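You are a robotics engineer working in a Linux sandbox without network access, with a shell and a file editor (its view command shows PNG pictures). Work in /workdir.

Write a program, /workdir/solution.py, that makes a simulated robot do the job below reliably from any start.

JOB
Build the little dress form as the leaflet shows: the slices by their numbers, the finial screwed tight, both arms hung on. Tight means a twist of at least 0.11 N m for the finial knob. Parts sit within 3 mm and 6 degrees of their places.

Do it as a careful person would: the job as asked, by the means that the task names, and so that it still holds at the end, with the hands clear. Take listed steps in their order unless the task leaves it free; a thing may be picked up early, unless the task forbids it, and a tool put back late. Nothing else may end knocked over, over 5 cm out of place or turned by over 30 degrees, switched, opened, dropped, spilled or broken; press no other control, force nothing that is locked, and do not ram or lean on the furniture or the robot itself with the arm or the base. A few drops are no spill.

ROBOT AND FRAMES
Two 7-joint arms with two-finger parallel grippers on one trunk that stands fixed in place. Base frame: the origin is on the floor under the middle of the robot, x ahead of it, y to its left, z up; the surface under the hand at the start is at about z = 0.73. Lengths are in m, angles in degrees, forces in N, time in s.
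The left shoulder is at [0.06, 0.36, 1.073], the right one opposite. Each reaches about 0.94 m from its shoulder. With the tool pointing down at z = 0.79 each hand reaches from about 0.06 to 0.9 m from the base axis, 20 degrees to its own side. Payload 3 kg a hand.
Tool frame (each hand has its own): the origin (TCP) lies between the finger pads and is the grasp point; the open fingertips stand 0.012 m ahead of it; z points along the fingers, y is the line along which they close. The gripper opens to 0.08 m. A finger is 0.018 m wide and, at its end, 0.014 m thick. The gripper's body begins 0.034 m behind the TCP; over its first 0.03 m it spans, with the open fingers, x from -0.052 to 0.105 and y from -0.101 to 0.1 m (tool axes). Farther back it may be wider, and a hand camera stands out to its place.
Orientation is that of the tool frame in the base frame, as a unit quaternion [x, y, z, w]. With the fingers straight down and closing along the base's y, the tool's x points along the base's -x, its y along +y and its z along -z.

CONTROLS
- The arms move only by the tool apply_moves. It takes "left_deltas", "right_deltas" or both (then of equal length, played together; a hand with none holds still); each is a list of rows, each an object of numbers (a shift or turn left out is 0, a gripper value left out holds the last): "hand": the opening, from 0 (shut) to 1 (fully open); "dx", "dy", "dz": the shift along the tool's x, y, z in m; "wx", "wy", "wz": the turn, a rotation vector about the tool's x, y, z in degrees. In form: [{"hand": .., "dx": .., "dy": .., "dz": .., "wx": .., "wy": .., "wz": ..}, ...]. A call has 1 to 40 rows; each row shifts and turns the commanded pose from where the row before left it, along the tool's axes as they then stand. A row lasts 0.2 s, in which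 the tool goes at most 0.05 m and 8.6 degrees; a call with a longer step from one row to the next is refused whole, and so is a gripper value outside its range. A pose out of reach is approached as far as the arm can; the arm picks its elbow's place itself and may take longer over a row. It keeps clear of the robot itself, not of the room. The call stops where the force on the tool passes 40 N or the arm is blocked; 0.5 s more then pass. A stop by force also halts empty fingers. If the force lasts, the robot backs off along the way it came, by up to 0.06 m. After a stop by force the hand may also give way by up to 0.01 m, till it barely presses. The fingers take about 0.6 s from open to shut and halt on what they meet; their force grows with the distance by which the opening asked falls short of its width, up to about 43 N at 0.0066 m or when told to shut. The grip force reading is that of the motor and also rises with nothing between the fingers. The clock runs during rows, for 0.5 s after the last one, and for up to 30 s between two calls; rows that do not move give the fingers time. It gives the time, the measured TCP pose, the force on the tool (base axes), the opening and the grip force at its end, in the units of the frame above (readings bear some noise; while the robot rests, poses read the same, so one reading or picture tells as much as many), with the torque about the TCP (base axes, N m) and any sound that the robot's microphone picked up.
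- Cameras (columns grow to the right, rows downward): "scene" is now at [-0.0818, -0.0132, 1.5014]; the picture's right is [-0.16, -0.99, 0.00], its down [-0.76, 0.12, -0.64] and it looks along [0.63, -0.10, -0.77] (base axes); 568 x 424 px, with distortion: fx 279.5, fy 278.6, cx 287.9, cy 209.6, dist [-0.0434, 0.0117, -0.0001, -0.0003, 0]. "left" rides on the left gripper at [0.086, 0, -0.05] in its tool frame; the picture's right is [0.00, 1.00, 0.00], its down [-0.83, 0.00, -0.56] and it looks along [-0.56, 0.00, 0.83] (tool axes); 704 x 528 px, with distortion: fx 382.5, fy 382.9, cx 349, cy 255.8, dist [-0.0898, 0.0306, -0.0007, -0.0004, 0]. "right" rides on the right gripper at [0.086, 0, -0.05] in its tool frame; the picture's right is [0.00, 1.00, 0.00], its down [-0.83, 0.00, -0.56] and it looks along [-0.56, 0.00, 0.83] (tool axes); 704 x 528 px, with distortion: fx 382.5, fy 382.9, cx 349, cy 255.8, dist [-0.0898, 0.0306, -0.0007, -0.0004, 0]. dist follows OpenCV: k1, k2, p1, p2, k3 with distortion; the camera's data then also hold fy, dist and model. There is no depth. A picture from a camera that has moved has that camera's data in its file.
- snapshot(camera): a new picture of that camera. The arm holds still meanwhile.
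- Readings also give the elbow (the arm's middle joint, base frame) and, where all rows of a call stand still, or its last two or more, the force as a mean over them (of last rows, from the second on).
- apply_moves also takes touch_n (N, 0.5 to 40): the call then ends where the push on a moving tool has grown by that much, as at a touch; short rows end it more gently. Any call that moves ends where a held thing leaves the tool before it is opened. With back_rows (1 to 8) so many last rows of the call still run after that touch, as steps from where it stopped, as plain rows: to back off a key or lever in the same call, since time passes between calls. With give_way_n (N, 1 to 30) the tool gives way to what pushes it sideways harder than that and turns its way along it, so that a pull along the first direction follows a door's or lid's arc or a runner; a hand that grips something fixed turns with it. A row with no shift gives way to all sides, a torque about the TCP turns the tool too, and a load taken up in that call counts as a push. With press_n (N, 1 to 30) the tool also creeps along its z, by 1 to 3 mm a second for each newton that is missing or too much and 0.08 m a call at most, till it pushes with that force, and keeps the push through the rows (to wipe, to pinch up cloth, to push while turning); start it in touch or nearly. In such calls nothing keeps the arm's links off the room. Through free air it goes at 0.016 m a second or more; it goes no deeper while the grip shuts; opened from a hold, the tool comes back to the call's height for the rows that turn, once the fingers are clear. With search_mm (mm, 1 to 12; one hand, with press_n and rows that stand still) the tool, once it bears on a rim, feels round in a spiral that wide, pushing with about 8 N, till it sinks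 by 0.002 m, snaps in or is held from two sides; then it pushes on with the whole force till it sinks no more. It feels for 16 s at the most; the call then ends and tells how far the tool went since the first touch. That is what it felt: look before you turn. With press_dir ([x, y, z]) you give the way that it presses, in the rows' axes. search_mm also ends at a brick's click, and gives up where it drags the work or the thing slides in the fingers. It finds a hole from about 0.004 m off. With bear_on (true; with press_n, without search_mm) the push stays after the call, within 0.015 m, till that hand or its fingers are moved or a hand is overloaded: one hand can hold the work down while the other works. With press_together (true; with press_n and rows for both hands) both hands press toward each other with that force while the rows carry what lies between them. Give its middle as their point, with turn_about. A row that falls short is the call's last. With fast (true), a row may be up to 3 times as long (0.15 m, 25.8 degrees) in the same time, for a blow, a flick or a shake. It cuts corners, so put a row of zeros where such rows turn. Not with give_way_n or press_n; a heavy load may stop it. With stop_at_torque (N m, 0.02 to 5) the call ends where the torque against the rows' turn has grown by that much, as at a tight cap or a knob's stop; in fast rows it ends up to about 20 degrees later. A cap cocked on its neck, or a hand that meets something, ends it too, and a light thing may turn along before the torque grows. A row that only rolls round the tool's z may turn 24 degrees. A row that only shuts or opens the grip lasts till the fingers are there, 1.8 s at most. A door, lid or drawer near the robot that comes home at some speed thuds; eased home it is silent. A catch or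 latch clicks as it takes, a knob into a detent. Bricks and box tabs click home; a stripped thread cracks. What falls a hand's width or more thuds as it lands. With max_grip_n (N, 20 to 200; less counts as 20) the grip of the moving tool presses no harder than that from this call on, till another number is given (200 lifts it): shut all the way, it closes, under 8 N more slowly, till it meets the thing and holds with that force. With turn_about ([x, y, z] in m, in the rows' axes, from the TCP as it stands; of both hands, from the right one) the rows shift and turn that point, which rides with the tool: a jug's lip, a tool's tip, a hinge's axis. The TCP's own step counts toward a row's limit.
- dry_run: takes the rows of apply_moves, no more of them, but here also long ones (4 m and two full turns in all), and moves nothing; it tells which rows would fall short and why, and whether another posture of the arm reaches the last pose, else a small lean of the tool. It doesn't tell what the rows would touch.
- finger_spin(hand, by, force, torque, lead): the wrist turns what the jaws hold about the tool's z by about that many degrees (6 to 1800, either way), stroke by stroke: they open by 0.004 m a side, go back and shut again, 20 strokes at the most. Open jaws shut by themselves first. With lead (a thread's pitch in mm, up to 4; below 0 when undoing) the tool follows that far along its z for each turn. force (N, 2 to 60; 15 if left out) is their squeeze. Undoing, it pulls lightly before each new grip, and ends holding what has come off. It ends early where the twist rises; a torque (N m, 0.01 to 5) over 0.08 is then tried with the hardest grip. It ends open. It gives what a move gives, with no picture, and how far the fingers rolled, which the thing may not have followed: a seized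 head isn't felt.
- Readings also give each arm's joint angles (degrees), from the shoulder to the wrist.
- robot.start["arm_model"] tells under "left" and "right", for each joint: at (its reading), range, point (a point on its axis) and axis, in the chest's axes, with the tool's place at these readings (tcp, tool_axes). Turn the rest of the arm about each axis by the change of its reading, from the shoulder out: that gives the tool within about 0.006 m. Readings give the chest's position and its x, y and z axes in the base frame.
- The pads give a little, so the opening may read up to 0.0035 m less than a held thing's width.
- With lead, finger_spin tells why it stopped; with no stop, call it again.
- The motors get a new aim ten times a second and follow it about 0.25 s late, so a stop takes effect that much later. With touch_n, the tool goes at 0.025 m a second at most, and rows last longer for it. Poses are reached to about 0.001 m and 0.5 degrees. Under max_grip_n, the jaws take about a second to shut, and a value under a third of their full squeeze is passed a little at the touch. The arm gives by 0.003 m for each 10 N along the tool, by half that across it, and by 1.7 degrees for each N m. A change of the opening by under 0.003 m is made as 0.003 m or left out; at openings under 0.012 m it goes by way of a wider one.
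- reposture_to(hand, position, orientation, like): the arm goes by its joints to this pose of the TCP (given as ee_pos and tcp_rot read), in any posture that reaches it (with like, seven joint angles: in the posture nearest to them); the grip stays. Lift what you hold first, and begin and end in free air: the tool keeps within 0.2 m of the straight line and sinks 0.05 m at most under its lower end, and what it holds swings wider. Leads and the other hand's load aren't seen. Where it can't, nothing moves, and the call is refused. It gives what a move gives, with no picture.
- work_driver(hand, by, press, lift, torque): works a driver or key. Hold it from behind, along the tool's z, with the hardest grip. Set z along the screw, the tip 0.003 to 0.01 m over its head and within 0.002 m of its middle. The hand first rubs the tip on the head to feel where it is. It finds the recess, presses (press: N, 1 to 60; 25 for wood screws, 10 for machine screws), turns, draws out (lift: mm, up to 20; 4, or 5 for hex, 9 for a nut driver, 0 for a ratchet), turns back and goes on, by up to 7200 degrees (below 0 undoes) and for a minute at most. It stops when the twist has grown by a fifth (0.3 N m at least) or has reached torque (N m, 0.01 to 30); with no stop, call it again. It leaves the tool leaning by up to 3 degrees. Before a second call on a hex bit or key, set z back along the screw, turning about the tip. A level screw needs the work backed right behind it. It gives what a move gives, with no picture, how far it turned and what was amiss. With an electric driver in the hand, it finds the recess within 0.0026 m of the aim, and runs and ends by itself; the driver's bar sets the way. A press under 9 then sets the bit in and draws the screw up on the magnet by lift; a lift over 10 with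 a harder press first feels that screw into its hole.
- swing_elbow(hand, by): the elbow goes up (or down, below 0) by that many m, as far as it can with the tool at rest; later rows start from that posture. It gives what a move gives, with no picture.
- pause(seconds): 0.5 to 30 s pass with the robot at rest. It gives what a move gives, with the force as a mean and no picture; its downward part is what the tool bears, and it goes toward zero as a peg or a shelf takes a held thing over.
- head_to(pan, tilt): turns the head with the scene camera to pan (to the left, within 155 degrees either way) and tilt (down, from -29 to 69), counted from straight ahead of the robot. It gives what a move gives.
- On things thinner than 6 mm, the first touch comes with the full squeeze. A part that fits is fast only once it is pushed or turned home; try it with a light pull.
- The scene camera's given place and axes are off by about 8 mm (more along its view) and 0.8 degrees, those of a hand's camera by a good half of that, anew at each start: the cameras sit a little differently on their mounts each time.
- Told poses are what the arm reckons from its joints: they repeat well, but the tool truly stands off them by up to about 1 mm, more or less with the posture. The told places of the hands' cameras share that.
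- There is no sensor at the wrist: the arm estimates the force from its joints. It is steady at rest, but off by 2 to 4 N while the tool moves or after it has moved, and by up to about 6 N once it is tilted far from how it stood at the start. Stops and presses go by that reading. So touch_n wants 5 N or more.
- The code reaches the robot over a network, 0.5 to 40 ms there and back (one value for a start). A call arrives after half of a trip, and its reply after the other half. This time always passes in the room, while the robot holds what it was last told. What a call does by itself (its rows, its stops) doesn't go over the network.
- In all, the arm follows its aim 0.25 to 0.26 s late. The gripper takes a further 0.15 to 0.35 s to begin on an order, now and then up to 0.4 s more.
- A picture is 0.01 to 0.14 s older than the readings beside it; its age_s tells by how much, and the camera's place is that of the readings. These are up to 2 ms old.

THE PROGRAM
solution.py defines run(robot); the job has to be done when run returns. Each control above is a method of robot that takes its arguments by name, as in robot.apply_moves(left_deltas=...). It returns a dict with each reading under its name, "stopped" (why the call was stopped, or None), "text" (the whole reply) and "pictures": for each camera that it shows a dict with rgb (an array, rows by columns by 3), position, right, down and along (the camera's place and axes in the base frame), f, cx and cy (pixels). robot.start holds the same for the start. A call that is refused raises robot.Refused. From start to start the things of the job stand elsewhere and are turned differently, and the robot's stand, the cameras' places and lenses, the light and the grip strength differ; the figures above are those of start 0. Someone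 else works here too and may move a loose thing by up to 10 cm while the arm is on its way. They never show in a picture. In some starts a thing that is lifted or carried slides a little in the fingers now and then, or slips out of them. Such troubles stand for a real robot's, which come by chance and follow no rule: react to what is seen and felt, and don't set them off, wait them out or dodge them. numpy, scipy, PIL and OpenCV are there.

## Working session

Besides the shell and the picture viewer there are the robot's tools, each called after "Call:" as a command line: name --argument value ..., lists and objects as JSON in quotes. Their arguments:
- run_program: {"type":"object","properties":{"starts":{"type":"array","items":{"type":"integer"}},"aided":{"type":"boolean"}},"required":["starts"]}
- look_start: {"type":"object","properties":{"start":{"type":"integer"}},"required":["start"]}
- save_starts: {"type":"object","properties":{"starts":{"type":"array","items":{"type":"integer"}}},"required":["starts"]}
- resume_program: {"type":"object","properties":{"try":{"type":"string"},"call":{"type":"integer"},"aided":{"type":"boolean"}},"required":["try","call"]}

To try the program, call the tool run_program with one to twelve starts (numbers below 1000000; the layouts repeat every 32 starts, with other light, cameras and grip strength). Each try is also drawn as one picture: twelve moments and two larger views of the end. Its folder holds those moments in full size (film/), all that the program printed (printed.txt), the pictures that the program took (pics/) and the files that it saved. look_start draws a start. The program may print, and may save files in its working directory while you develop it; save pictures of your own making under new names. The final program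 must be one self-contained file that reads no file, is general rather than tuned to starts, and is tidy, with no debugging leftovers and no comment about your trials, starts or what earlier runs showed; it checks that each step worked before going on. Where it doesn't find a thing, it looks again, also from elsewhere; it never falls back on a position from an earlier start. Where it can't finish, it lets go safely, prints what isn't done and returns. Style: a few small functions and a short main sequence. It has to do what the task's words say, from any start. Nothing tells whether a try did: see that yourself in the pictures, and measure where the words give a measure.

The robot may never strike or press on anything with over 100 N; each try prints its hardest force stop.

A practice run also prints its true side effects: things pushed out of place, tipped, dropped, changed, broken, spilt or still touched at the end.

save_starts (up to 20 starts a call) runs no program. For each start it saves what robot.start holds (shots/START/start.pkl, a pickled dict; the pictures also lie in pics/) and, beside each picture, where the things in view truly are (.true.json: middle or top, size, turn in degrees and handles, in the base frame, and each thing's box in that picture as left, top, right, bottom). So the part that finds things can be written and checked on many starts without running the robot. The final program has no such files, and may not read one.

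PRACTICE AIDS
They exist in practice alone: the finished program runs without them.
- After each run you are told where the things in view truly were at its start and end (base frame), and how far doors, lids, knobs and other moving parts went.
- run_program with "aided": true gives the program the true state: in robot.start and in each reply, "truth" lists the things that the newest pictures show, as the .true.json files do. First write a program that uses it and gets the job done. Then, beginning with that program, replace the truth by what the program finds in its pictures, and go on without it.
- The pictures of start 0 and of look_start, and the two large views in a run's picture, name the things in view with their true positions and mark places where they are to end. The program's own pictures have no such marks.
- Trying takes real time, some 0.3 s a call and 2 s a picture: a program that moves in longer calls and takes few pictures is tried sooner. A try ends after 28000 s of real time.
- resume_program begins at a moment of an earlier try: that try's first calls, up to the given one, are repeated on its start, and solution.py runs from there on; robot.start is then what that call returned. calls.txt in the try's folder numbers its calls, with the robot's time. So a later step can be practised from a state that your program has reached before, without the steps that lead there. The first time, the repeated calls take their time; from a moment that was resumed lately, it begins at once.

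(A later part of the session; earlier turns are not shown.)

```bash
cd /workdir; wc -l src/*; cat src/a_geom.py src/b_arm.py src/b_hand.py
```

```text
   95 src/a_geom.py
   78 src/b_arm.py
   96 src/b_hand.py
  127 src/c_shape.py
  131 src/d_view.py
   83 src/e_calib.py
  195 src/f_search.py
  141 src/g_room.py
  236 src/h_plan.py
  140 src/i_look.py
  142 src/j_carry.py
  214 src/k_build.py
   76 src/l_main.py
 1754 total
import contextlib
import copy
import functools
import itertools
from collections import Counter, namedtuple

import cv2
import numpy as np
from numpy.linalg import inv, norm
from scipy.linalg import block_diag, polar
from scipy.ndimage import gaussian_filter1d, maximum_filter1d
from scipy.optimize import least_squares
from scipy.spatial import ConvexHull
from scipy.spatial.distance import cdist
from scipy.spatial.transform import Rotation

MM = 0.001
UP = np.array([0.0, 0.0, 1.0])


class Trouble(Exception):
    """A step did not work out."""


# ---------------------------------------------------------------- poses (4 x 4 matrices)

def shift(x=0.0, y=0.0, z=0.0):
    pose = np.eye(4)
    pose[:3, 3] = x, y, z
    return pose


def screw(six):
    """The pose of a shift and a rotation vector."""
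    pose = shift(*six[:3])
    pose[:3, :3] = cv2.Rodrigues(np.array(six[3:6], float))[0]
    return pose


def unscrew(pose):
    return np.r_[pose[:3, 3], Rotation.from_matrix(pose[:3, :3]).as_rotvec()]


def turn(axis, degrees):
    return screw(np.radians(degrees) * np.eye(6)[3 + "xyz".index(axis)])


def stretch(axis, factor):
    return np.eye(4) + (factor - 1) * np.outer(np.r_[axis, 0], np.r_[axis, 0])


def about(point, motion):
    """A motion, made about a point in place of the origin."""
    return shift(*point) @ motion @ shift(*-point)


def unstretched(pose, middle):
    """The rigid pose that is nearest to a stretched one around a point."""
    rigid = np.eye(4)
    rigid[:3, :3] = polar(pose[:3, :3])[0]
    return placed(rigid, apply(pose, middle)) @ shift(*-middle)


def placed(pose, position):
    """The same orientation at another position."""
    return shift(*(position - pose[:3, 3])) @ pose


def apply(pose, points):
    return np.asarray(points) @ pose[:3, :3].T + pose[:3, 3]


def unit(vectors):
    return vectors / np.maximum(norm(vectors, axis=-1, keepdims=True), 1e-12)


def angle(a, b):
    return np.degrees(np.arccos(np.clip(unit(a) @ unit(b), -1, 1)))


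def apart(a, b):
    """How far the points within a decimetre of two poses lie from one another, at the most."""
    step = unscrew(inv(a) @ b)
    return norm(step[:3]) + 0.1 * norm(step[3:])


def heading(vector):
    return np.degrees(np.arctan2(vector[1], vector[0]))


def wrap(degrees, period=360):
    return (degrees + period / 2) % period - period / 2


DOWN = turn("y", 180)


# ---------------------------------------------------------------- the arms' kinematics

JOINT_RANGE = np.array([[-164, -99, -164, 6, -164, -33, -209], [164, 99, 164, 174, 164, 179, 119]])
JOINT_MARGIN = np.array([10, 8, 10, 3, 10, 8, 9])
LEVERS = np.radians([0.6, 0.6, 0.4, 0.45, 0.2, 0.2, 0.1])
UPPER_ARM, FOREARM, WRIST = (0.0825, 0, 0.316), (-0.0825, 0, 0.384), (-0.088, 0, 0.207)


def span(a, b):
    """Roughly how far the hand moves from one posture to another."""
    return abs(np.subtract(a, b)) @ LEVERS


class Arm:
    """Joint angles (degrees, as they read) and poses of one arm."""

    def __init__(self, sign):
        self.sign = sign
        self.shoulder = np.array([0.06, 0.36 * sign, 1.073])
        self.mirror = np.array([-sign, 1, -sign, 1, -sign, 1, -sign])
        self.rest = self.postures([shift(0.38, 0.38 * sign, 1.25) @ DOWN])[0][0]

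    def forward(self, joints):
        """The poses of the elbow, the wrist and the tool."""
        q = joints * self.mirror
        elbow = (shift(*self.shoulder) @ turn("z", q[0]) @ turn("y", q[1]) @ turn("z", q[2])
                 @ shift(*UPPER_ARM) @ turn("y", q[3]))
        wrist = elbow @ shift(*FOREARM) @ turn("z", q[4]) @ turn("y", q[5])
        return elbow, wrist, wrist @ shift(*WRIST) @ turn("z", q[6])

    def solutions(self, pose, rolls):
        """All postures that reach the pose with these last joint angles; NaN where there is none."""
        def spun(axis, angles):
            return Rotation.from_rotvec(np.outer(np.nan_to_num(angles), np.eye(3)[axis]))

        q7 = np.tile(np.radians(rolls), 2)
        wrist = Rotation.from_matrix(pose[:3, :3]) * spun(2, -q7)
        line = wrist.inv().apply(pose[:3, 3] - self.shoulder) - WRIST
        upper, fore = norm(UPPER_ARM), norm(FOREARM)
        with np.errstate(all="ignore"):
            bend = np.arccos(((line ** 2).sum(1) - upper ** 2 - fore ** 2) / (2 * upper * fore))
            q4 = bend + np.arctan2(UPPER_ARM[0], UPPER_ARM[2]) - np.arctan2(FOREARM[0], FOREARM[2])
            reach = spun(1, -q4).apply(UPPER_ARM) + FOREARM
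            q5 = np.arcsin(-line[:, 1] / reach[:, 0])
        q5[len(rolls):] = np.pi - q5[len(rolls):]
        q6 = np.arctan2(reach[:, 0] * np.cos(q5), reach[:, 2]) - np.arctan2(line[:, 0], line[:, 2])
        m = (wrist * spun(1, -q6) * spun(2, -q5) * spun(1, -q4)).as_matrix()
        q = np.degrees(np.c_[np.arctan2(m[:, 1, 2], m[:, 0, 2]), np.arccos(np.clip(m[:, 2, 2], -1, 1)),
                             np.arctan2(m[:, 2, 1], -m[:, 2, 0]), q4, q5, q6, q7])
        q = np.array([q, q * [1, -1, 1, 1, 1, 1, 1] + [180, 0, 180, 0, 0, 0, 0]]) * self.mirror
        return wrap(q - JOINT_RANGE.mean(0)) + JOINT_RANGE.mean(0)

    def postures(self, poses):
        """The easiest postures for a short straight move through the poses, and their strain."""
        outward = (poses[0][:3, 3] - self.shoulder) @ poses[0][:3, :3]
        rolls = 180 - heading(outward) + np.arange(-180, 180, 3)
        q = np.array([self.solutions(pose, rolls) for pose in poses])
        swapped = abs(q[:, ::-1] - q[0]).sum(3) < abs(q - q[0]).sum(3)
        q = np.where(swapped[..., None], q[:, ::-1], q).reshape(len(poses), -1, 7)
        room = np.minimum(q - JOINT_RANGE[0], JOINT_RANGE[1] - q) - JOINT_MARGIN
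        with np.errstate(invalid="ignore"):
            fine = (room > 0).all((0, 2)) & (q[..., 3] > 40).all(0) & (np.ptp(q, axis=0) < 50).all(1)
        strain = (abs(q[..., [2, 4]]).sum(2) / 100 + np.exp(-room.clip(0) / 8).sum(2)).max(0)
        best = np.argmin(np.where(fine, strain, np.inf))
        return (q[:, best], strain[best]) if fine[best] else (None, np.inf)

    def raised(self, joints, sprinkled):
        """Postures like this one that have the tool higher up, so many of them chosen by lot."""
        found = [joints - np.eye(7)[1] * by for by in (15, 30, 50)]
        found += list(np.random.default_rng(0).normal(found[1], 15, (sprinkled, 7)))
        tool = self.forward(joints)[2]
        outward = unit((tool[:3, 3] - self.shoulder) * (1, 1, 0))
        for up, out in itertools.product((0.06, 0.12, 0.2, 0.3), (0, -0.4, 0.3)):
            q = self.solutions(shift(*up * (UP + out * outward)) @ tool, (joints * self.mirror)[6:]).reshape(-1, 7)
            found += list(q[(abs(q - joints) < 60).all(1)])
        return [q for q in found if (np.minimum(q - JOINT_RANGE[0], JOINT_RANGE[1] - q) > JOINT_MARGIN / 2).all()]


# ---------------------------------------------------------------- the hands

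MOUNT = shift(0.086, 0, -0.05) @ turn("y", -34.2) @ turn("z", 90)


def told_pose(picture):
    pose = shift(*picture["position"])
    pose[:3, :3] = Rotation.from_matrix(np.c_[picture["right"], picture["down"], picture["along"]]).as_matrix()
    return pose


def glide(poses, step):
    """The poses of straight moves from each pose to the next, one for each row."""
    rows = []
    for start, goal in zip(poses, poses[1:]):
        way, spin = goal[:3, 3] - start[:3, 3], unscrew(inv(start) @ goal)[3:]
        count = int(np.ceil(max(norm(way) / step, np.degrees(norm(spin)) / 6, 1e-3)))
        rows += [shift(*share * way) @ start @ screw(np.r_[0, 0, 0, share * spin])
                 for share in np.arange(1, count + 1) / count]
    return rows


def rows_through(poses):
    steps = [unscrew(inv(a) @ b) for a, b in zip(poses, poses[1:])]
    return [dict(zip(("dx", "dy", "dz", "wx", "wy", "wz"),
                     np.r_[step[:3], np.degrees(step[3:])].tolist())) for step in steps]


class Hand(Arm):
    """One arm with its gripper and camera; load is the part it holds, and hold that part's pose in the tool frame."""

    def __init__(self, robot, side):
        super().__init__(1 if side == "left" else -1)
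        self.robot, self.side = robot, side
        self.mount, self.cast, self.board = MOUNT, None, None
        self.load, self.hold, self.grip = None, None, None
        self.read(robot.start)
        self.aim = self.pose

    def read(self, reply):
        self.reply, self.stopped = reply, reply["stopped"]
        self.pose = shift(*reply[self.side + "_ee_pos"])
        self.pose[:3, :3] = Rotation.from_quat(reply[self.side + "_tcp_rot"]).as_matrix()
        self.joints = np.array(reply[self.side + "_joint angles"])
        self.gap = reply[self.side + "_finger_gap"]

    def play(self, rows, **options):
        self.read(self.robot.apply_moves(**{self.side + "_deltas": rows}, **options))

    def move(self, *goals, step=0.02, rest=1, **options):
        """Goes straight through the poses and stands still for some rows; True if nothing stopped it."""
        poses = [self.aim] + glide([self.aim, *goals], step)
        self.play(rows_through(poses + poses[-1:] * rest), **options)
        self.aim = self.pose if self.stopped or "press_n" in options else poses[-1]
        return not self.stopped

    def assume(self, joints):
        """Goes to a posture by the joints, in shorter stages where a long one is refused."""
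        goal = self.forward(joints)[2]
        try:
            self.read(self.robot.reposture_to(hand=self.side, position=goal[:3, 3].tolist(), like=joints.tolist(),
                                              orientation=Rotation.from_matrix(goal[:3, :3]).as_quat().tolist()))
        except self.robot.Refused:
            if span(self.joints, joints) < 0.04:
                raise
            self.assume((self.joints + joints) / 2)
            self.assume(joints)
        arrived = not self.stopped and apart(self.pose, goal) < 0.01
        self.aim = goal if arrived else self.pose
        if not arrived:
            raise Trouble("the %s arm did not get to its posture" % self.side)

    def fingers(self, gap, **options):
        self.play([{"hand": float(np.clip(gap / 0.08, 0, 1))}], **options)

    def spin(self, **options):
        """Turns what is between the fingers; True if the twist stopped it."""
        self.read(self.robot.finger_spin(hand=self.side, **options))
        self.aim = self.pose
        return "twist" in (self.stopped or "")

    def squashed(self):
        """The pose of the held part; one of linen and foam is narrower between the fingers."""
        least = 0.7 if "linen" in SHAPES[self.load].materials else 1
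        return self.pose @ stretch((0, 1, 0), np.clip((self.gap + MM) / self.grip.width, least, 1)) @ self.hold

    def finger_shapes(self):
        return [(FINGER, self.pose @ turn("z", yaw) @ shift(y=self.gap / 2)) for yaw in (0, 180)]

    def look(self):
        self.read(self.robot.pause(seconds=0.5))
        picture = self.robot.snapshot(camera=self.side)["pictures"][self.side]
        self.pose = placed(told_pose(picture) @ inv(MOUNT), self.pose[:3, 3])
        return View(picture, self.pose @ self.mount, self.cast, self.finger_shapes())
```

```bash
cd /workdir; cat src/c_shape.py src/d_view.py src/e_calib.py
```

```text
# ---------------------------------------------------------------- the look of things (in mm)

def oval(a, front, back, z, count=32):
    """The outline of a slice; its front is toward -y."""
    around = np.arange(count) * 2 * np.pi / count
    x, y = (np.sign(v) * abs(v) ** 0.8 for v in (np.cos(around), np.sin(around)))
    return np.c_[a * x, np.where(y < 0, front, back) * y, np.full(count, z)]


def lathe(*profile, x=0.0, y=0.0, count=20):
    """The points of a round body, from its (radius, height) pairs."""
    around = np.arange(count) * 2 * np.pi / count
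    return np.array([(x + r * np.cos(a), y + r * np.sin(a), z) for r, z in profile for a in around])


def block(xs, ys, zs):
    return np.array(list(itertools.product(xs, ys, zs)), float)


def square(half, zs, x=0.0):
    return block((x - half, x + half), (-half, half), zs)


class Shape:
    """Convex pieces, each a material and its corners, with points along their edges and skin."""

    def __init__(self, pieces, spacing=1.5):
        self.spacing, self.planes, edges, skin = spacing * MM, [], [], []
        for material, corners in pieces:
            hull = ConvexHull(corners * MM)
            self.planes.append(np.unique(hull.equations.round(7), axis=0))
            edges += self.edge_points(hull, self.spacing)
            skin += [(*row, material) for row in self.skin_points(hull, 1.6 * self.spacing)]
        self.edges = np.array(edges)
        skin = list(itertools.compress(skin, self.depth(np.array([row[0] for row in skin])) < 2e-5))
        self.points, self.normals, self.materials = (np.array(column) for column in zip(*skin))
        self.corners = np.concatenate([corners for _, corners in pieces]) * MM
        self.boxes = np.array([(corners.min(0), corners.max(0)) for _, corners in pieces]) * MM
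        self.box = np.array([self.corners.min(0), self.corners.max(0)])
        self.middle, self.radius = self.box.mean(0), norm(np.ptp(self.box, axis=0)) / 2
        self.cell = min(self.radius / 8, 0.015)
        self.sparse = self.points[np.unique((self.points / self.cell).round(), axis=0, return_index=True)[1]]

    @staticmethod
    def edge_points(hull, spacing):
        """Rows of a point, the way its edge runs and the normals of the faces beside it."""
        rows = []
        for face, corner in np.ndindex(hull.neighbors.shape):
            normals = hull.equations[[face, hull.neighbors[face, corner]], :3]
            if face < hull.neighbors[face, corner] and normals[0] @ normals[1] < 0.99999:
                a, b = hull.points[np.delete(hull.simplices[face], corner)]
                count = max(1, round(norm(b - a) / spacing))
                rows += [(a + (b - a) * (i + 0.5) / count, unit(b - a), *normals) for i in range(count)]
        return rows

    @staticmethod
    def skin_points(hull, spacing):
        """Evenly spread points on the faces, each with its normal."""
        a, b, c = hull.points[hull.simplices].transpose(1, 0, 2)
        areas = np.cumsum(norm(np.cross(b - a, c - a), axis=1)) / 2
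        face = np.searchsorted(areas, np.arange(0, areas[-1], spacing ** 2))
        shares = np.outer(np.arange(len(face)), (0.7549, 0.5698)) % 1
        u, v = np.where(shares.sum(1, keepdims=True) > 1, 1 - shares, shares).T[..., None]
        return zip(a[face] + u * (b - a)[face] + v * (c - a)[face], hull.equations[face, :3])

    def depth(self, points):
        """How deep the points lie inside."""
        return -np.min([(points @ p[:, :3].T + p[:, 3]).max(1) for p in self.planes], axis=0)

    def hides(self, eye, points, slack=0.4 * MM):
        """Which of the points the shape hides from the eye."""
        hidden, length = np.zeros(len(points), bool), norm(points - eye, axis=1)
        for planes in self.planes:
            rate = (points - eye) @ planes[:, :3].T + 1e-12
            cross = -(planes[:, :3] @ eye + planes[:, 3] + 5e-5) / rate
            enter = np.where(rate < 0, cross, 0).max(1)
            hidden |= (enter < np.where(rate > 0, cross, 9).min(1)) & (enter < 1 - slack / length)
        return hidden


OUTLINES = np.array([(43, 26, 29), (44, 27, 30), (40, 25, 27), (32, 22, 21), (33, 23, 21),
                     (37, 29, 23), (40, 33, 25), (46, 25, 24), (50, 19, 20)], float)
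SLICES = {"hem": "purple", "hip": "blue", "belly": "teal", "waist": "red",
          "midriff": "lime", "rib": "orange", "bust": "pink", "shoulder": "yellow"}


def pegs(z):
    return [("wood", lathe((r, z), (r, z + 6.7), (r - 1.2, z + 7.9), x=x)) for x, r in ((14, 5.65), (-14, 3.85))]


def slice_shape(number, colour):
    def section(z, extra=0.0):
        return oval(*(OUTLINES[number - 1] * (20 - z) + OUTLINES[number] * z) / 20 + extra, z)

    pieces = [("linen", np.r_[section(0), section(20)]),
              (colour, np.r_[section(7.1, 0.2), section(12.7, 0.2)])]
    pieces += [("black", lathe((r, -0.1), (r, 1), x=x)) for x, r in ((14, 5.9), (-14, 4.1))]
    if number < len(SLICES):
        return Shape(pieces + pegs(20) + [(colour, lathe((7.4, 19), (7.4, 20.1), y=-12.5))])
    return Shape(pieces + [("black", square(4.3, (19, 20.1), x)) for x in (-37, 37)]
                 + [("wood", square(6, (20, 30))), (colour, lathe((7.4, 19), (7.4, 20.1), x=-19))])


SHAPES = {name: slice_shape(i + 1, colour) for i, (name, colour) in enumerate(SLICES.items())}
SHAPES["stand"] = Shape([("walnut", np.r_[oval(*OUTLINES[0], 68), oval(*OUTLINES[0], 75)]),
                         ("black", lathe((65, 0), (65, 8), (14, 20), count=40)),
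                         ("black", lathe((9, 20), (9, 68)))] + pegs(75))
SHAPES["neck"] = Shape([("linen", lathe((15.5, 0), (12.45, 26), count=32)),
                        ("brass", lathe((2.95, 26), (2.95, 38.5), (2.1, 39.8), count=12)), ("black", square(6.25, (-0.1, 1)))])
SHAPES["disc"] = Shape([("walnut", lathe((14.35, 0), (14.35, 4.6), count=32))])
SHAPES["finial"] = Shape([("brass", lathe((7.8, 0), (7.5, 3), (5, 6))),
                          ("brass", lathe((5, 6), (10.5, 11.1), (11, 20), (5.9, 26.4), (0.3, 29))),
                          ("brass", lathe((3.2, -0.1), (3.2, 1), count=12))])
ARMS = ("first arm", "second arm")
SHAPES[ARMS[0]] = SHAPES[ARMS[1]] = Shape([
    ("linen", np.concatenate([lathe((1.5, 0), (3.7, 2), (4.4, 5.5), (3.7, 9), (1.5, 11), x=x, y=y, count=8)
                              for x in (-3.9, 27) for y in (-5.4, 5.4)])),
    ("linen", lathe((8, 7), (11, 3), (8.5, -82), (7.5, -85), (5.5, -86.4), x=25.5)),
    ("wood", square(4, (-16, 1)))])
SHAPES["board"] = Shape([("green", block((-165, 165), (-440, 440), (-9, 0)))], 8)
SHAPES["rack"] = Shape([("wood", np.r_[oval(50, 12, 12, 0), oval(50, 12, 12, 95)])], 2)
SHAPES["leaflet"] = Shape([("paper", np.r_[block((-96, -93), (-210, 210), (4,)), block((43, 46), (-210, 210), (265,))]),
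                           ("paper", block((-96, 96), (-210, 210), (0, 3)))], 5)
FINGER = Shape([("black", block((-10, 10), (-0.5, 15.5), (-7, 13))),
                ("paper", np.r_[block((-10, 10), (7, 16), (-5,)), block((-12, 12), (11, 29), (-24, -40))])], 6)


# ---------------------------------------------------------------- pictures

# For each material: the two ends of its range of tints (log red and log blue over green, counted from
# the board's green), the tolerance around them, and its least and greatest brightness.
TINTS = {"linen": ((0.43, 0.03), (0.46, 0.0), 0.04, 35, 255), "wood": ((0.53, -0.11), (0.62, -0.26), 0.05, 35, 255),
         "walnut": ((0.57, 0.03), (0.72, -0.06), 0.05, 0, 150), "black": ((0.38, 0.15), (0.48, 0.0), 0.08, 0, 120),
         "paper": ((0.38, 0.13), (0.42, 0.06), 0.04, 70, 255), "brass": ((0.55, -0.55), (0.6, -1.4), (0.17, 0.08), 0, 255),
         "purple": ((0.56, 0.4), (0.8, 0.85), 0.08, 0, 255), "blue": ((0.27, 0.42), (-0.05, 0.75), 0.09, 0, 255),
         "teal": ((0.08, 0.14), (-0.55, 0.19), 0.045, 0, 255), "red": ((0.9, 0.04), (1.6, 0.08), 0.08, 0, 255),
         "lime": ((0.1, -0.15), (-0.2, -0.3), 0.055, 0, 255), "orange": ((0.76, -0.22), (1.0, -0.6), 0.07, 0, 255),
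         "pink": ((0.7, 0.26), (0.92, 0.36), 0.06, 0, 255), "yellow": ((0.54, -0.48), (0.6, -1.1), 0.08, 0, 255)}


def tint(colour):
    return np.log(colour[..., ::2] + 4) - np.log(colour[..., 1:2] + 4)


class View:
    """A picture, the pose and colour cast of its camera, and the shapes (with poses) that screen it."""

    def __init__(self, picture, pose, cast=None, screens=()):
        self.rgb = picture["rgb"].astype(np.float32)
        self.lens = np.array([[picture["f"], 0, picture["cx"]], [0, picture["fy"], picture["cy"]], [0, 0, 1]])
        self.distortion = np.array(picture["dist"], float)
        self.pose, self.cast, self.screens, self.maps = pose, cast, list(screens), {}

    def project(self, points):
        """The pixels of points in the base frame."""
        local = apply(inv(self.pose), points)
        x, y = np.moveaxis(local[..., :2] / np.maximum(local[..., 2:], 1e-3), -1, 0).clip(-2, 2)
        k1, k2, p1, p2, k3 = self.distortion
        rr = x * x + y * y
        scale = 1 + rr * (k1 + rr * (k2 + rr * k3)) + 2 * p1 * y + 2 * p2 * x
        return np.stack([x * scale + p2 * rr, y * scale + p1 * rr], -1) * self.lens.diagonal()[:2] + self.lens[:2, 2]

    def onto(self, pixels, z):
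        """Where the rays through the pixels meet the level plane at height z."""
        flat = cv2.undistortPointsIter(np.array(pixels, float).reshape(-1, 1, 2), self.lens, self.distortion,
                                       None, None, (3, 20, 1e-6)).reshape(-1, 2)
        rays = np.c_[flat, np.ones(len(flat))] @ self.pose[:3, :3].T
        return self.pose[:3, 3] + rays * ((z - self.pose[2, 3]) / np.minimum(rays[:, 2:], -1e-3))

    def sample(self, pixels, image=None):
        image = self.rgb if image is None else image
        flat = pixels.reshape(-1, 2).astype(np.float32)
        padded = np.resize(flat, (len(flat) // 512 + 1, 512, 2)) if len(flat) else np.zeros((1, 1, 2), np.float32)
        values = cv2.remap(image, padded, None, cv2.INTER_LINEAR, borderMode=cv2.BORDER_REPLICATE)
        return values.reshape(-1, *image.shape[2:])[:len(flat)].reshape(pixels.shape[:-1] + image.shape[2:])

    def frames(self, points, border=3):
        pixels = self.project(points)
        return ((pixels > border) & (pixels < np.array(self.rgb.shape[1::-1]) - border)).all(-1)

    def shows(self, points, screens=()):
        """Which points lie in the picture and behind no screen."""
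        seen = self.frames(points)
        for shape, pose in self.screens + list(screens):
            eye, local = inv(pose)[:3] @ self.pose[:, 3], apply(inv(pose), points[seen])
            near = norm(np.cross(unit(local - eye), shape.middle - eye), axis=1) < shape.radius
            seen[np.flatnonzero(seen)[near]] = ~shape.hides(eye, local[near])
        return seen

    def outline(self, shape, pose, screens=()):
        """Points on the shape's creases and contours that show, and the way they run."""
        points, ways, normals = shape.edges[:, 0], shape.edges[:, 1], shape.edges[:, 2:]
        facing = np.einsum("nij,nj->ni", normals, inv(pose)[:3] @ self.pose[:, 3] - points) > 0
        crease = (normals[:, 0] * normals[:, 1]).sum(1) < 0.6
        keep = np.flatnonzero((facing[:, 0] != facing[:, 1]) | (facing.all(1) & crease))
        keep = keep[self.shows(apply(pose, points[keep]), [(shape, pose), *screens])]
        return points[keep], ways[keep]

    def likeness(self, material):
        """For each pixel, how much it looks like that material (0 to 1)."""
        if material not in self.maps:
            first, last, tolerance, dark, bright = TINTS[material]
            smooth, way = cv2.GaussianBlur(self.rgb, (0, 0), 0.7), np.float32(np.subtract(last, first) / tolerance)
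            off = (tint(smooth) - np.float32(self.cast + first)) / np.float32(tolerance)
            off -= (off @ way / (way @ way)).clip(0, 1)[..., None] * way
            lit = (smooth[..., 1] >= dark) & (smooth[..., 1] <= bright)
            self.maps[material] = np.exp(-(off[..., 0] ** 2 + off[..., 1] ** 2) / 2) * lit
        return self.maps[material]

    def contrast(self, pixels, normals, offsets):
        """How sharply the picture changes across an edge, at these offsets from each of its pixels."""
        along = np.linspace(-1.5, 1.5, 3)[:, None, None, None] * normals[:, None, ::-1] * (1, -1)
        colour = self.sample(pixels[:, None] + offsets[:, None] * normals[:, None] + along).mean(0)
        change = gaussian_filter1d(colour, 1.4, axis=1, order=1, mode="nearest") * 2
        shade = (change * unit(colour + 5)).sum(2)
        hue = np.maximum((change ** 2).sum(2) - shade ** 2, 0)
        return np.sqrt(shade ** 2 + 16 * hue) / (norm(colour.mean(1), axis=1, keepdims=True) + 30)


def fit(shape, pose, views, spread, reach=8, screens=(), squeeze=np.zeros(3), axes=np.eye(3)):
    """Moves a shape till its edges lie on those in the pictures; gives its pose and the share that do.

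    spread: how far it may be off, along (mm) and about (degrees) the axes; reach: in pixels;
    squeeze: the line along which the shape may be narrower or wider.
    """
    stiff = block_diag(axes, axes, 1) / np.r_[np.multiply(spread[:3], MM), np.radians(spread[3:]), 0.03]
    prior, drift = stiff @ stiff.T, np.zeros(7)
    for width in (reach, max(reach / 2, 3), 3):
        offsets, middle = np.arange(-width - 2, width + 2.1, 0.5), apply(pose, shape.middle)
        found = [edge_evidence(view, shape, pose, offsets, screens) for view in views]
        if sum(len(points) for points, _, _ in found) < 12:
            return pose, 0.0
        points, across, evidence = (np.concatenate(column) for column in zip(*found))
        slopes = np.c_[across, np.cross(points - middle, across), (across @ squeeze) * ((points - middle) @ squeeze)]
        step = np.zeros(7)
        for blur in np.geomspace(width / 2.5, 0.8, 12):
            weights = evidence * np.exp(-0.5 * ((offsets - (slopes @ step)[:, None]) / blur) ** 2)
            total = weights.sum(1) + 1e-9
            trust = total / (total + 0.4) / (6 * max(blur, 1) ** 2)
            step = np.linalg.solve((slopes.T * trust) @ slopes + prior,
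                                   slopes.T @ (trust * (weights @ offsets) / total) - prior @ drift)
        pose, drift = about(middle, screw(step) @ stretch(squeeze, 1 + step[6])) @ pose, drift + step
    exposure = min(1, max(len(points) for points, _, _ in found) * shape.spacing / (2 * shape.radius))
    return pose, exposure ** 2 * np.mean(np.max(evidence * (abs(offsets - (slopes @ step)[:, None]) < 0.6), axis=1))


def edge_evidence(view, shape, pose, offsets, screens):
    """The shape's edge points, how a shift moves each across its edge in the picture, and where edges are seen."""
    points, ways = view.outline(shape, pose, screens)
    points, ways = apply(pose, points), ways @ pose[:3, :3].T
    pixels = view.project(points)
    motion = (view.project(points[:, None] + 1e-5 * np.eye(3)) - pixels[:, None]) / 1e-5
    normals = unit(np.einsum("ni,nij->nj", ways, motion))[:, ::-1] * (1, -1)
    contrast = view.contrast(pixels, normals, offsets)
    crest = maximum_filter1d(contrast, 7, axis=1) + 1e-6
    return points, np.einsum("nij,nj->ni", motion, normals), (contrast / crest) ** 4 * crest ** 2 / (crest ** 2 + 0.05 ** 2)


# ---------------------------------------------------------------- the board, whose grid sets the cameras right

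BOARD_Z, TABLE_Z, TABLE_FRONT = 0.739, 0.730, -0.2


def greenish(colour):
    return (colour[..., 1] > 1.05 * colour[..., 0]) & (colour[..., 1] > 0.95 * colour[..., 2])


def find_board(views):
    """The board is the large green rectangle on the table."""
    step = 4 * MM
    x, y = np.meshgrid(np.arange(0, 1.2, step), np.arange(-0.9, 0.9, step))
    plane, votes = np.dstack([x, y, np.full_like(x, BOARD_Z)]), np.zeros(x.shape)
    for view in views:
        seen = view.frames(plane) & (norm(plane - view.pose[:3, 3], axis=2) < 2 * (view.pose[2, 3] - BOARD_Z))
        votes[seen] += np.where(greenish(view.sample(view.project(plane[seen]))), 1, -0.6)
    best, patch = (0.3, None), np.dstack([*np.meshgrid(np.arange(-65, 66), np.arange(-120, 121)), np.zeros((241, 131))])
    for yaw in np.arange(-10, 10.1, 1.0):
        inside = (abs(apply(turn("z", -yaw), patch * step))[..., :2] < SHAPES["board"].box[1, :2]).all(2)
        match = cv2.filter2D(np.sign(votes), -1, inside / inside.sum(), borderType=cv2.BORDER_CONSTANT)
        if match.max() > best[0]:
            best = match.max(), shift(*plane.reshape(-1, 3)[match.argmax()]) @ turn("z", yaw)
    return best[1]


def colour_cast(views, board):
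    """The tint of the board's green in these views."""
    points = apply(board, SHAPES["board"].points)
    colours = np.concatenate([view.sample(view.project(points[view.shows(points)])) for view in views])
    return np.median(tint(colours[greenish(colours)]), axis=0)


def grid_lines(view, board, reach):
    """Pieces of the board's main grid lines: a point of each, its normal and the ray that it is seen on."""
    xs, ys = np.arange(-150, 151, 50) * MM, np.arange(-425, 426, 50) * MM
    middles, normals = np.array([((x, y + 0.025, 0), (1, 0, 0)) for x in xs for y in ys[:-1]]
                                + [((x + 0.025, y, 0), (0, 1, 0)) for x in xs[:-1] for y in ys]).transpose(1, 0, 2)
    near = view.frames(apply(board, middles), 25) & (norm(apply(board, middles) - view.pose[:3, 3], axis=1) < 0.45)
    middles, normals = middles[near], normals[near]
    offsets, along = np.arange(-reach, reach, 0.25 * MM), np.linspace(-0.018, 0.018, 19)
    colour = view.sample(view.project(apply(board, middles[:, None, None] + offsets[:, None, None] * normals[:, None, None]
                                            + along[:, None] * np.cross(normals, UP)[:, None, None])))
    bright = np.log(colour.sum(3) + 3).mean(2)
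    ridge = gaussian_filter1d(bright, 2, mode="nearest") - gaussian_filter1d(bright, 8, mode="nearest")
    crest = ridge[:, 1:-1].argmax(1) + 1
    before, top, after = (ridge[np.arange(len(ridge)), crest + i] for i in (-1, 0, 1))
    offset = offsets[crest] + 0.25 * MM * np.clip((after - before) / np.maximum(4 * top - 2 * (before + after), 1e-9), -1, 1)
    good = (greenish(colour).mean((1, 2)) > 0.9) & (top > 0.03)
    return middles[good], normals[good], apply(inv(view.pose) @ board, middles + offset[:, None] * normals)[good]


def grid_errors(camera, board, lines):
    middles, normals, rays = lines
    camera = inv(board) @ camera
    rays = rays @ camera[:3, :3].T
    return ((camera[:3, 3] - rays * camera[2, 3] / rays[:, 2:] - middles) * normals).sum(1) / MM


def calibrate(views):
    """Corrects the poses of one camera's views; gives the error of its mount and the board's pose."""
    told, board, guess = [view.pose for view in views], find_board(views), np.zeros(10)
    if board is None:
        raise Trouble("the work board is not seen")

    def poses(x):
        return [pose @ screw(x) for pose in told], board @ screw(np.r_[x[6:9], 0, 0, x[9]])

    def errors(x):
        cameras, where = poses(x)
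        return np.concatenate([grid_errors(camera, where, found) for camera, found in zip(cameras, lines)]
                              + [x * (50, 50, 50, 30, 30, 30, 10, 10, 500, 10)])

    for reach in (14 * MM, 8 * MM, 4 * MM, 3 * MM):
        lines = [grid_lines(view, poses(guess)[1], reach) for view in views]
        guess = least_squares(errors, guess, loss="cauchy", f_scale=reach * 150).x
        for view, pose in zip(views, poses(guess)[0]):
            view.pose = pose
    if np.sum(abs(errors(guess)) < 0.5) < 80:
        raise Trouble("the board's grid is not seen well")
    return screw(guess), poses(guess)[1]
```

```bash
cd /workdir; cat src/f_search.py src/g_room.py
```

```text
# ---------------------------------------------------------------- finding parts

# For each kind of part: the materials that give it away, the main one first, and the ways it can lie, the usual one first.
UPRIGHT, ON_SIDE = np.eye(4), [turn("x", 90), turn("x", -90)]
KINDS = {name: (("linen", colour), [UPRIGHT, turn("x", 161), turn("x", -161), *ON_SIDE]) for name, colour in SLICES.items()}
KINDS.update(stand=(("walnut",), [UPRIGHT]), disc=(("walnut",), [UPRIGHT]),
             neck=(("linen", "brass"), [UPRIGHT, turn("y", 97)]), finial=(("brass",), [turn("y", 78), UPRIGHT]))
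KINDS.update({arm: (("linen",), [*ON_SIDE, turn("y", -73)]) for arm in ARMS})
SEEN, CERTAIN = 0.3, 0.5
ROUND = ("neck", "disc", "finial")


def settled(shape, pose, board):
    """The pose lowered onto the board or the table; over the board's edge the shape leans."""
    pose = inv(board) @ pose
    pose = shift(z=-apply(pose, shape.corners)[:, 2].min()) @ pose
    points, middle, (bottom, half) = apply(pose, shape.corners), apply(pose, shape.middle), SHAPES["board"].box
    axis = np.argmax(abs(middle[:2]) - half[:2])
    outward = np.eye(3)[axis] * np.sign(middle[axis])
    overhang = points[points[:, 2] < MM] @ outward - half[axis]
    if overhang.min() > 0:
        return board @ shift(z=bottom[2]) @ pose
    if abs(middle[axis]) > half[axis]:
        lean = np.arcsin(-bottom[2] / max(overhang.max(), 25 * MM)) * np.cross(UP, outward)
        pose = screw(np.r_[outward * half[axis], lean]) @ shift(*-outward * half[axis]) @ pose
    return board @ pose


def colour_match(kind, pose, views, shifts=np.zeros((1, 3)), screens=()):
    """How well the pictures show a part's materials on it and not around it, for each shift of it (0 to 1)."""
    shape, found, around = SHAPES[kind], {}, [np.zeros((len(shifts), 1))]
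    points, normals = apply(pose, shape.points), shape.normals @ pose[:3, :3].T
    for view in views:
        def likeness(chosen, material):
            chosen = chosen[::len(chosen) // 30 + 1]
            chosen = chosen[view.shows(chosen, screens)]
            return view.sample(view.project(chosen + shifts[:, None]), view.likeness(material))

        facing = (normals * unit(view.pose[:3, 3] - points)).sum(1)
        for material in np.unique(shape.materials[facing > 0.35]):
            found.setdefault(material, []).append(likeness(points[(facing > 0.35) & (shape.materials == material)], material))
        halo = (points + 3 * MM * normals)[abs(facing) < 0.2]
        beyond = apply(inv(pose), 3 * halo - 2 * view.pose[:3, 3])
        around.append(likeness(halo[~shape.hides(inv(pose)[:3] @ view.pose[:, 3], beyond)], KINDS[kind][0][0]))
    found = [values for values in map(np.hstack, found.values()) if values.shape[1] > 2] or [np.zeros((len(shifts), 1))]
    match = np.average([np.log(values.mean(1) + 0.03) for values in found], 0, [values.shape[1] for values in found])
    return np.exp(match) * (1 - 0.6 * np.hstack(around).mean(1))


def colour_spots(kind, rest, views, area, board, others):
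    """The places in an area (a grid of points) above which the most of a part's materials show."""
    shape, votes = SHAPES[kind], []
    points = apply(shift(z=-apply(rest, shape.corners)[:, 2].min()) @ rest, shape.points)
    for material in KINDS[kind][0]:
        own = points[(shape.materials == material) & (shape.normals @ rest[2, :3] > -0.3)]
        plane, total, count = area + own[:, 2].mean() * UP, 0, 0.3
        for view in views:
            weight = view.frames(plane) * (0.3 / norm(plane - view.pose[:3, 3], axis=2)).clip(0, 1) ** 3
            total, count = total + weight * view.sample(view.project(plane), view.likeness(material)), count + weight
        size = 0.7 * points[:, :2].std(0).mean() * (1 + len(votes)) / norm(area[0, 1] - area[0, 0])
        votes.append(cv2.GaussianBlur(total / count * (apply(inv(board), area)[..., 0] > TABLE_FRONT), (0, 0), size))
    strength = np.prod(np.add(votes, 0.002), axis=0)
    peaks = (strength == cv2.dilate(strength, np.ones((9, 9)))) & (votes[0] > 0.05)
    for other, pose in others:
        peaks[peaks] = other.depth(apply(inv(pose), area[peaks] + 0.01 * UP)) < -4 * MM
    strength = strength[peaks]
    return area[peaks][np.argsort(-strength)[:min(6, np.sum(strength > 0.05 * strength.max(initial=0)))]]


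def judge(kind, pose, views, spread, reach=8, screens=(), trust=0.0, **options):
    """Fits a part to the pictures; gives how well they bear it out (0 to 1), and its pose.

    trust: the least that its colours count for, where the part is expected but may lie in deep shade.
    """
    pose, edges = fit(SHAPES[kind], pose, views, spread, reach, screens, **options)
    return edges * max(trust, colour_match(kind, pose, views, screens=[(SHAPES[kind], pose), *screens])[0]), pose


def nearest(views, point, count=3):
    seeing = [view for view in views if view.frames(point, 20) and view.shows(point[None])[0]]
    return sorted(seeing, key=lambda view: norm(view.pose[:3, 3] - point))[:count]


def sweep(kind, rest, spot, views, board, yaws, step):
    """For each yaw of a part that lies near a spot: the best match of its colours, and the pose."""
    shape, shifts, guesses = SHAPES[kind], block(range(-4, 5), range(-4, 5), (0,)) * step, []
    for yaw in (0,) if kind in ROUND and abs(rest[2, 2]) > 0.9 else yaws:
        pose = shift(*spot) @ turn("z", yaw) @ rest @ shift(*-shape.middle)
        match = colour_match(kind, settled(shape, pose, board), views, shifts)
        guesses.append((match.max(), settled(shape, shift(*shifts[match.argmax()]) @ pose, board)))
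    return guesses


def best_of(guesses):
    return max(guesses, key=lambda guess: guess[0], default=(0.0, None))


def either_way(kind, pose):
    """The pose, and for an oval part also that with its front at the back."""
    return [pose @ about(SHAPES[kind].middle, turn("z", yaw)) for yaw in (0, 180)[:1 + (kind not in ROUND + ARMS)]]


def climb(kind, pose, views, screens):
    """Tips and shifts a part, in ever smaller steps, till its colours match best."""
    shape, shifts = SHAPES[kind], block(*[(0, -1, 1)] * 3)
    for degrees, axis in itertools.product((20, 14, 10, 7, 5), "xyz"):
        steps = shifts * np.radians(degrees) * shape.radius / 4
        poses = [pose @ about(shape.middle, turn(axis, sign * degrees)) for sign in (0, -1, 1)]
        match = np.array([colour_match(kind, tipped, views, steps, screens) for tipped in poses])
        best, step = np.unravel_index(match.argmax(), match.shape)
        pose = shift(*steps[step]) @ poses[best]
    return pose


def refit(kind, pose, views, screens=(), **options):
    """Fits a part that may have shifted and tipped a good deal; gives its rating and pose."""
    def tried(guess):
        return judge(kind, guess, views, (4, 4, 4, 10, 10, 10), 14, screens, **options)

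    found = judge(kind, pose, views, (2, 2, 2, 4, 4, 4), 14, screens, **options)
    if found[0] < CERTAIN:
        found = best_of([found, tried(climb(kind, pose, views, screens))])
    lots = np.random.default_rng(0).normal(0, (0.004,) * 3 + (0.2,) * 3, (20, 6))
    for lot in np.r_[lots, lots / 3]:
        if found[0] < CERTAIN:
            found = best_of([found, tried((found[1] if found[0] > 0.2 else pose) @ about(SHAPES[kind].middle, screw(lot)))])
    return found


def guesses_at(kind, rest, views, area, board, others):
    """For a part that lies in one way: at each likely spot, the poses that match the pictures' colours best."""
    shape, least = SHAPES[kind], 0.1
    for spot in colour_spots(kind, rest, views, area, board, others):
        close, yaws = nearest(views, spot + 0.02 * UP, 2), range(0, 360, 15 if kind in ARMS else 45)
        match, pose = best_of(sweep(kind, rest, spot, close, board, yaws, 2 * MM + shape.radius / 14))
        if match > least:
            turned = sweep(kind, rest, apply(pose, shape.middle), close, board, range(0, 360, 12), 1.5 * MM)
            matches = np.array([match for match, _ in turned])
            crests = (matches == maximum_filter1d(matches, 5, mode="wrap")) & (matches >= 0.7 * matches.max())
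            least = max(least, 0.4 * matches.max())
            yield [turned[index][1] for index in np.argsort(-matches) if crests[index]][:3]


def search(kind, views, area, board, others=()):
    """Looks for a part within an area (a grid of points) among other things; gives its rating and pose."""
    def close(pose):
        return nearest(views, apply(pose, SHAPES[kind].middle))

    def possible(rating, pose):
        inside = [np.mean(shape.depth(apply(inv(place) @ pose, SHAPES[kind].sparse)) > MM) for shape, place in others]
        return rating * (max(inside, default=0) < 0.05), pose

    def tried(pose):
        return possible(*judge(kind, pose, close(pose), (5, 5, 3, 4, 4, 10), 8, others))

    found, rough = [], []
    for poses in (poses for rest in KINDS[kind][1] for poses in guesses_at(kind, rest, views, area, board, others)):
        found += map(tried, poses)
        rough.append(poses[0])
        if best_of(found)[0] > CERTAIN + 0.15 * (kind not in SLICES):
            break
    for pose in rough:
        if best_of(found)[0] < CERTAIN:
            found.append(tried(climb(kind, pose, close(pose), others)))
    rating, pose = best_of(found)
    rating, pose = best_of(map(tried, either_way(kind, pose) if rating else ()))
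    return possible(*refit(kind, pose, close(pose), others)) if 0.1 < rating < CERTAIN else (rating, pose)


def find_leaflet(view, board):
    """The leaflet stands behind the board, where it hides the table's wood; gives its rating and pose."""
    face = block((0,), np.arange(-0.245, 0.25, 0.014), np.arange(-0.021, 0.12, 0.014))
    outside = np.where((abs(face[:, 1]) > 0.21) | (face[:, 2] < 0), 1, -1)
    shifts, guesses = block(np.arange(-0.12, 0.15, 0.01), np.arange(-0.3, 0.3, 0.01), (0,)), []
    for yaw in range(-24, 25, 3):
        pose = board @ shift(0.33, 0, TABLE_Z - BOARD_Z) @ turn("z", yaw)
        points = apply(pose @ shift(-0.096, 0, 0.004) @ turn("y", 28), face) + shifts[:, None]
        match = np.sqrt(view.sample(view.project(points), view.likeness("wood"))) @ outside
        guesses.append((match.max(), shift(*shifts[match.argmax()]) @ pose))
    return best_of(fit(SHAPES["leaflet"], pose, [view], (20, 20, 2, 0.5, 0.5, 4), 10)[::-1]
                   for _, pose in sorted(guesses, key=lambda guess: -guess[0])[:4])


def refit_leaflet(pose, views):
    """The leaflet's pose as closer views show it, if they do."""
    pose = shift(*pose[:2, 3], TABLE_Z) @ turn("z", heading(pose[:3, 0]))
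    fits = [fit(SHAPES["leaflet"], pose @ shift(x), views, (15, 15, 0.3, 0.1, 0.1, 3), 20)[::-1] for x in (-0.025, 0, 0.025)]
    return best_of([(CERTAIN, pose), *fits])[1]


def grid_around(pose, depth, width):
    x, y = np.meshgrid(np.arange(-depth, depth, 4 * MM), np.arange(-width, width, 4 * MM))
    return apply(pose, np.dstack([x, y, np.zeros_like(x)]))


# ---------------------------------------------------------------- keeping clear of things

def box(xs, ys, zs):
    """The low and the high corner."""
    return np.array([xs, ys, zs], float).T * MM


HAND_BODY = np.array([box((-26, 26), (-105, 105), (-60, -32)), box((-35, 35), (-106, 106), (-115, -54)),
                      box((-55, 0), (-25, 25), (-110, -46)), box((0, 80), (-10, 10), (-100, -48)),
                      box((68, 108), (-20, 20), (-72, -31))])
SIDE_ROOM = 0.65


def hand_boxes(gap):
    inner = gap / 2 / MM
    finger = np.array([box((-9.3, 9.3), (inner, inner + 15), (-8, 12.1)), box((-12, 12), (inner + 5, inner + 29), (-36, -8))])
    return np.concatenate([HAND_BODY, finger, finger * (1, -1, 1)])


def box_corners(boxes):
    return np.concatenate([block(*corners.T) for corners in boxes])


def box_distance(boxes, points):
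    beyond = abs(points - boxes.mean(1, keepdims=True)) - np.ptp(boxes, axis=1, keepdims=True) / 2
    return norm(beyond.clip(0), axis=2).min(0)


# Along the forearm, which bulges to the left: how far to that side, how far back from the wrist, and the radius.
FOREARM_BALLS = MM * np.array([(0, 0, 68), (75, 0, 68), (75, 60, 60), (45, 120, 70), (20, 180, 75), (0, 250, 75), (0, 320, 85)])


def link_balls(elbow, wrist, tool):
    """Balls (centre and radius) that cover the arm from its elbow to its hand."""
    forearm = wrist[:3, 3] + FOREARM_BALLS[:, :2] @ (wrist[:3, 1], -elbow[:3, 2])
    centres = np.r_[apply(elbow, [(0, -0.055, 0), (0, 0.055, 0)]), forearm, apply(tool, np.outer((-0.14, -0.19, -0.24), UP))]
    return np.c_[centres, np.r_[0.085, 0.085, FOREARM_BALLS[:, 2], 0.06, 0.065, 0.06]]


def arm_balls(frames, gap):
    """Balls that cover an arm and its hand."""
    points = apply(frames[2], np.concatenate([block(*np.linspace(*corners, 4).T) for corners in hand_boxes(gap)]))
    return np.r_[link_balls(*frames), np.c_[points, np.full(len(points), 0.008)]]


def shape_balls(shape, pose):
    return np.c_[apply(pose, shape.sparse), np.full(len(shape.sparse), shape.cell / 2 + MM)]


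class Room:
    """Where things are, and how the arms get about between them."""

    def __init__(self, robot):
        self.robot, self.hands = robot, [Hand(robot, "left"), Hand(robot, "right")]
        self.places, self.mounted, self.begun, self.tried = {}, [], set(), Counter()
        self.board, self.floor = shift(0.6, 0, BOARD_Z), 1.0

    def other(self, hand):
        return self.hands[hand is self.hands[0]]

    def wariness(self, name, hand, grip):
        """What counts against a grip that has been tried before."""
        return self.tried[name, hand.side, grip.pose.tobytes()] / 2

    def things(self, *without):
        """The shapes and poses of the things that no hand holds."""
        without = [*without, *(hand.load for hand in self.hands)]
        return [(SHAPES[name], pose) for name, pose in self.places.items() if name not in without]

    def obstacles(self, focus=None, without=()):
        """Balls that cover the things that no hand holds, finely near the focus."""
        found = [np.zeros((0, 4))]
        for shape, pose in self.things(*without):
            balls = shape_balls(shape, pose)
            if focus is not None:
                fine = np.c_[apply(pose, shape.points), np.full(len(shape.points), shape.spacing)]
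                balls = np.r_[fine[norm(fine[:, :3] - focus, axis=1) < 0.06], balls[norm(balls[:, :3] - focus, axis=1) > 0.055]]
            found.append(balls)
        return np.concatenate(found)

    def other_arm(self, hand):
        """Balls that cover the other arm and what it holds."""
        other = self.other(hand)
        balls = arm_balls(other.forward(other.joints), other.gap)
        return np.r_[balls, shape_balls(SHAPES[other.load], other.pose @ other.hold)] if other.load else balls

    def hand_clearance(self, tool, boxes, obstacles):
        """How far boxes that ride with the tool stay from the obstacles, the table and the wall."""
        corners = apply(inv(self.board) @ tool, box_corners(boxes))
        off_board = (abs(corners[:, :2]) > SHAPES["board"].box[1, :2] + 3 * MM).any(1)
        height = corners[:, 2] + BOARD_Z - self.floor + off_board * (BOARD_Z - TABLE_Z)
        near = obstacles[norm(obstacles[:, :3] - tool[:3, 3], axis=1) < 0.2 + obstacles[:, 3]]
        return min(height.min(), SIDE_ROOM - abs(corners[:, 1]).max(),
                   np.min(box_distance(boxes, apply(inv(tool), near[:, :3])) - near[:, 3], initial=0.05))

    def arm_clearance(self, frames, obstacles):
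        balls = link_balls(*frames)
        room = np.minimum(balls[:, 2] - self.floor, SIDE_ROOM + 0.02 - abs(apply(inv(self.board), balls[:, :3])[:, 1]))
        free = np.min(cdist(balls[:, :3], obstacles[:, :3]) - obstacles[:, 3], axis=1, initial=1)
        return (np.minimum(room, free) - balls[:, 3]).min()

    def posture_clearance(self, frames, gap, obstacles):
        return min(self.hand_clearance(frames[2], hand_boxes(gap), obstacles), self.arm_clearance(frames, obstacles))

    def route(self, hand, goal):
        """Postures by which the arm gets to the goal posture, clear of everything."""
        obstacles = np.r_[self.obstacles(), self.other_arm(hand)]

        def clearance(joints):
            frames = hand.forward(joints)
            load = self.hand_clearance(frames[2] @ hand.hold, SHAPES[hand.load].boxes, obstacles) if hand.load else 1
            return min(load, self.posture_clearance(frames, hand.gap, obstacles))

        @functools.cache
        def overhang(joints):
            """How far a load is held out in front of the table."""
            return max(0, SHAPES["board"].box[0, 0] - (inv(self.board) @ hand.forward(joints)[2])[0, 3]) if hand.load else 0

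        def cost(path):
            return sum(map(span, path, path[1:])) + sum(0.05 + 5 * overhang(joints) for joints in set(path))

        @functools.cache
        def clear(a, b, margin):
            for joints in np.linspace(a, b, int(span(a, b) / 0.02) + 2):
                if clearance(joints) < min(margin, *(least + 0.1 * span(joints, end) for end, least in ends.items())):
                    return False
            return True

        start, goal = tuple(hand.joints), tuple(goal)
        ends = {end: min(clearance(end) * np.array([0.6, 1]) - 2 * MM).clip(None, 0.012) for end in (start, goal)}
        for sprinkled in (0, 50):
            outs = [[end] + [tuple(joints) for joints in hand.raised(end, sprinkled)] for end in (start, goal)]
            paths = [(start, first, *middle, last, goal) for first, last in itertools.product(*outs)
                     for middle in ((), (tuple(hand.rest),))]
            for path in sorted(paths, key=cost):
                if (clear(*path[:2], ends[start]) and clear(*path[-2:], ends[goal])
                        and all(clear(a, b, 0.025) for a, b in zip(path[1:-2], path[2:-1]))):
                    return [np.array(b) for a, b in zip(path, path[1:]) if a != b]
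        raise Trouble("the %s arm has no free way" % hand.side)
```

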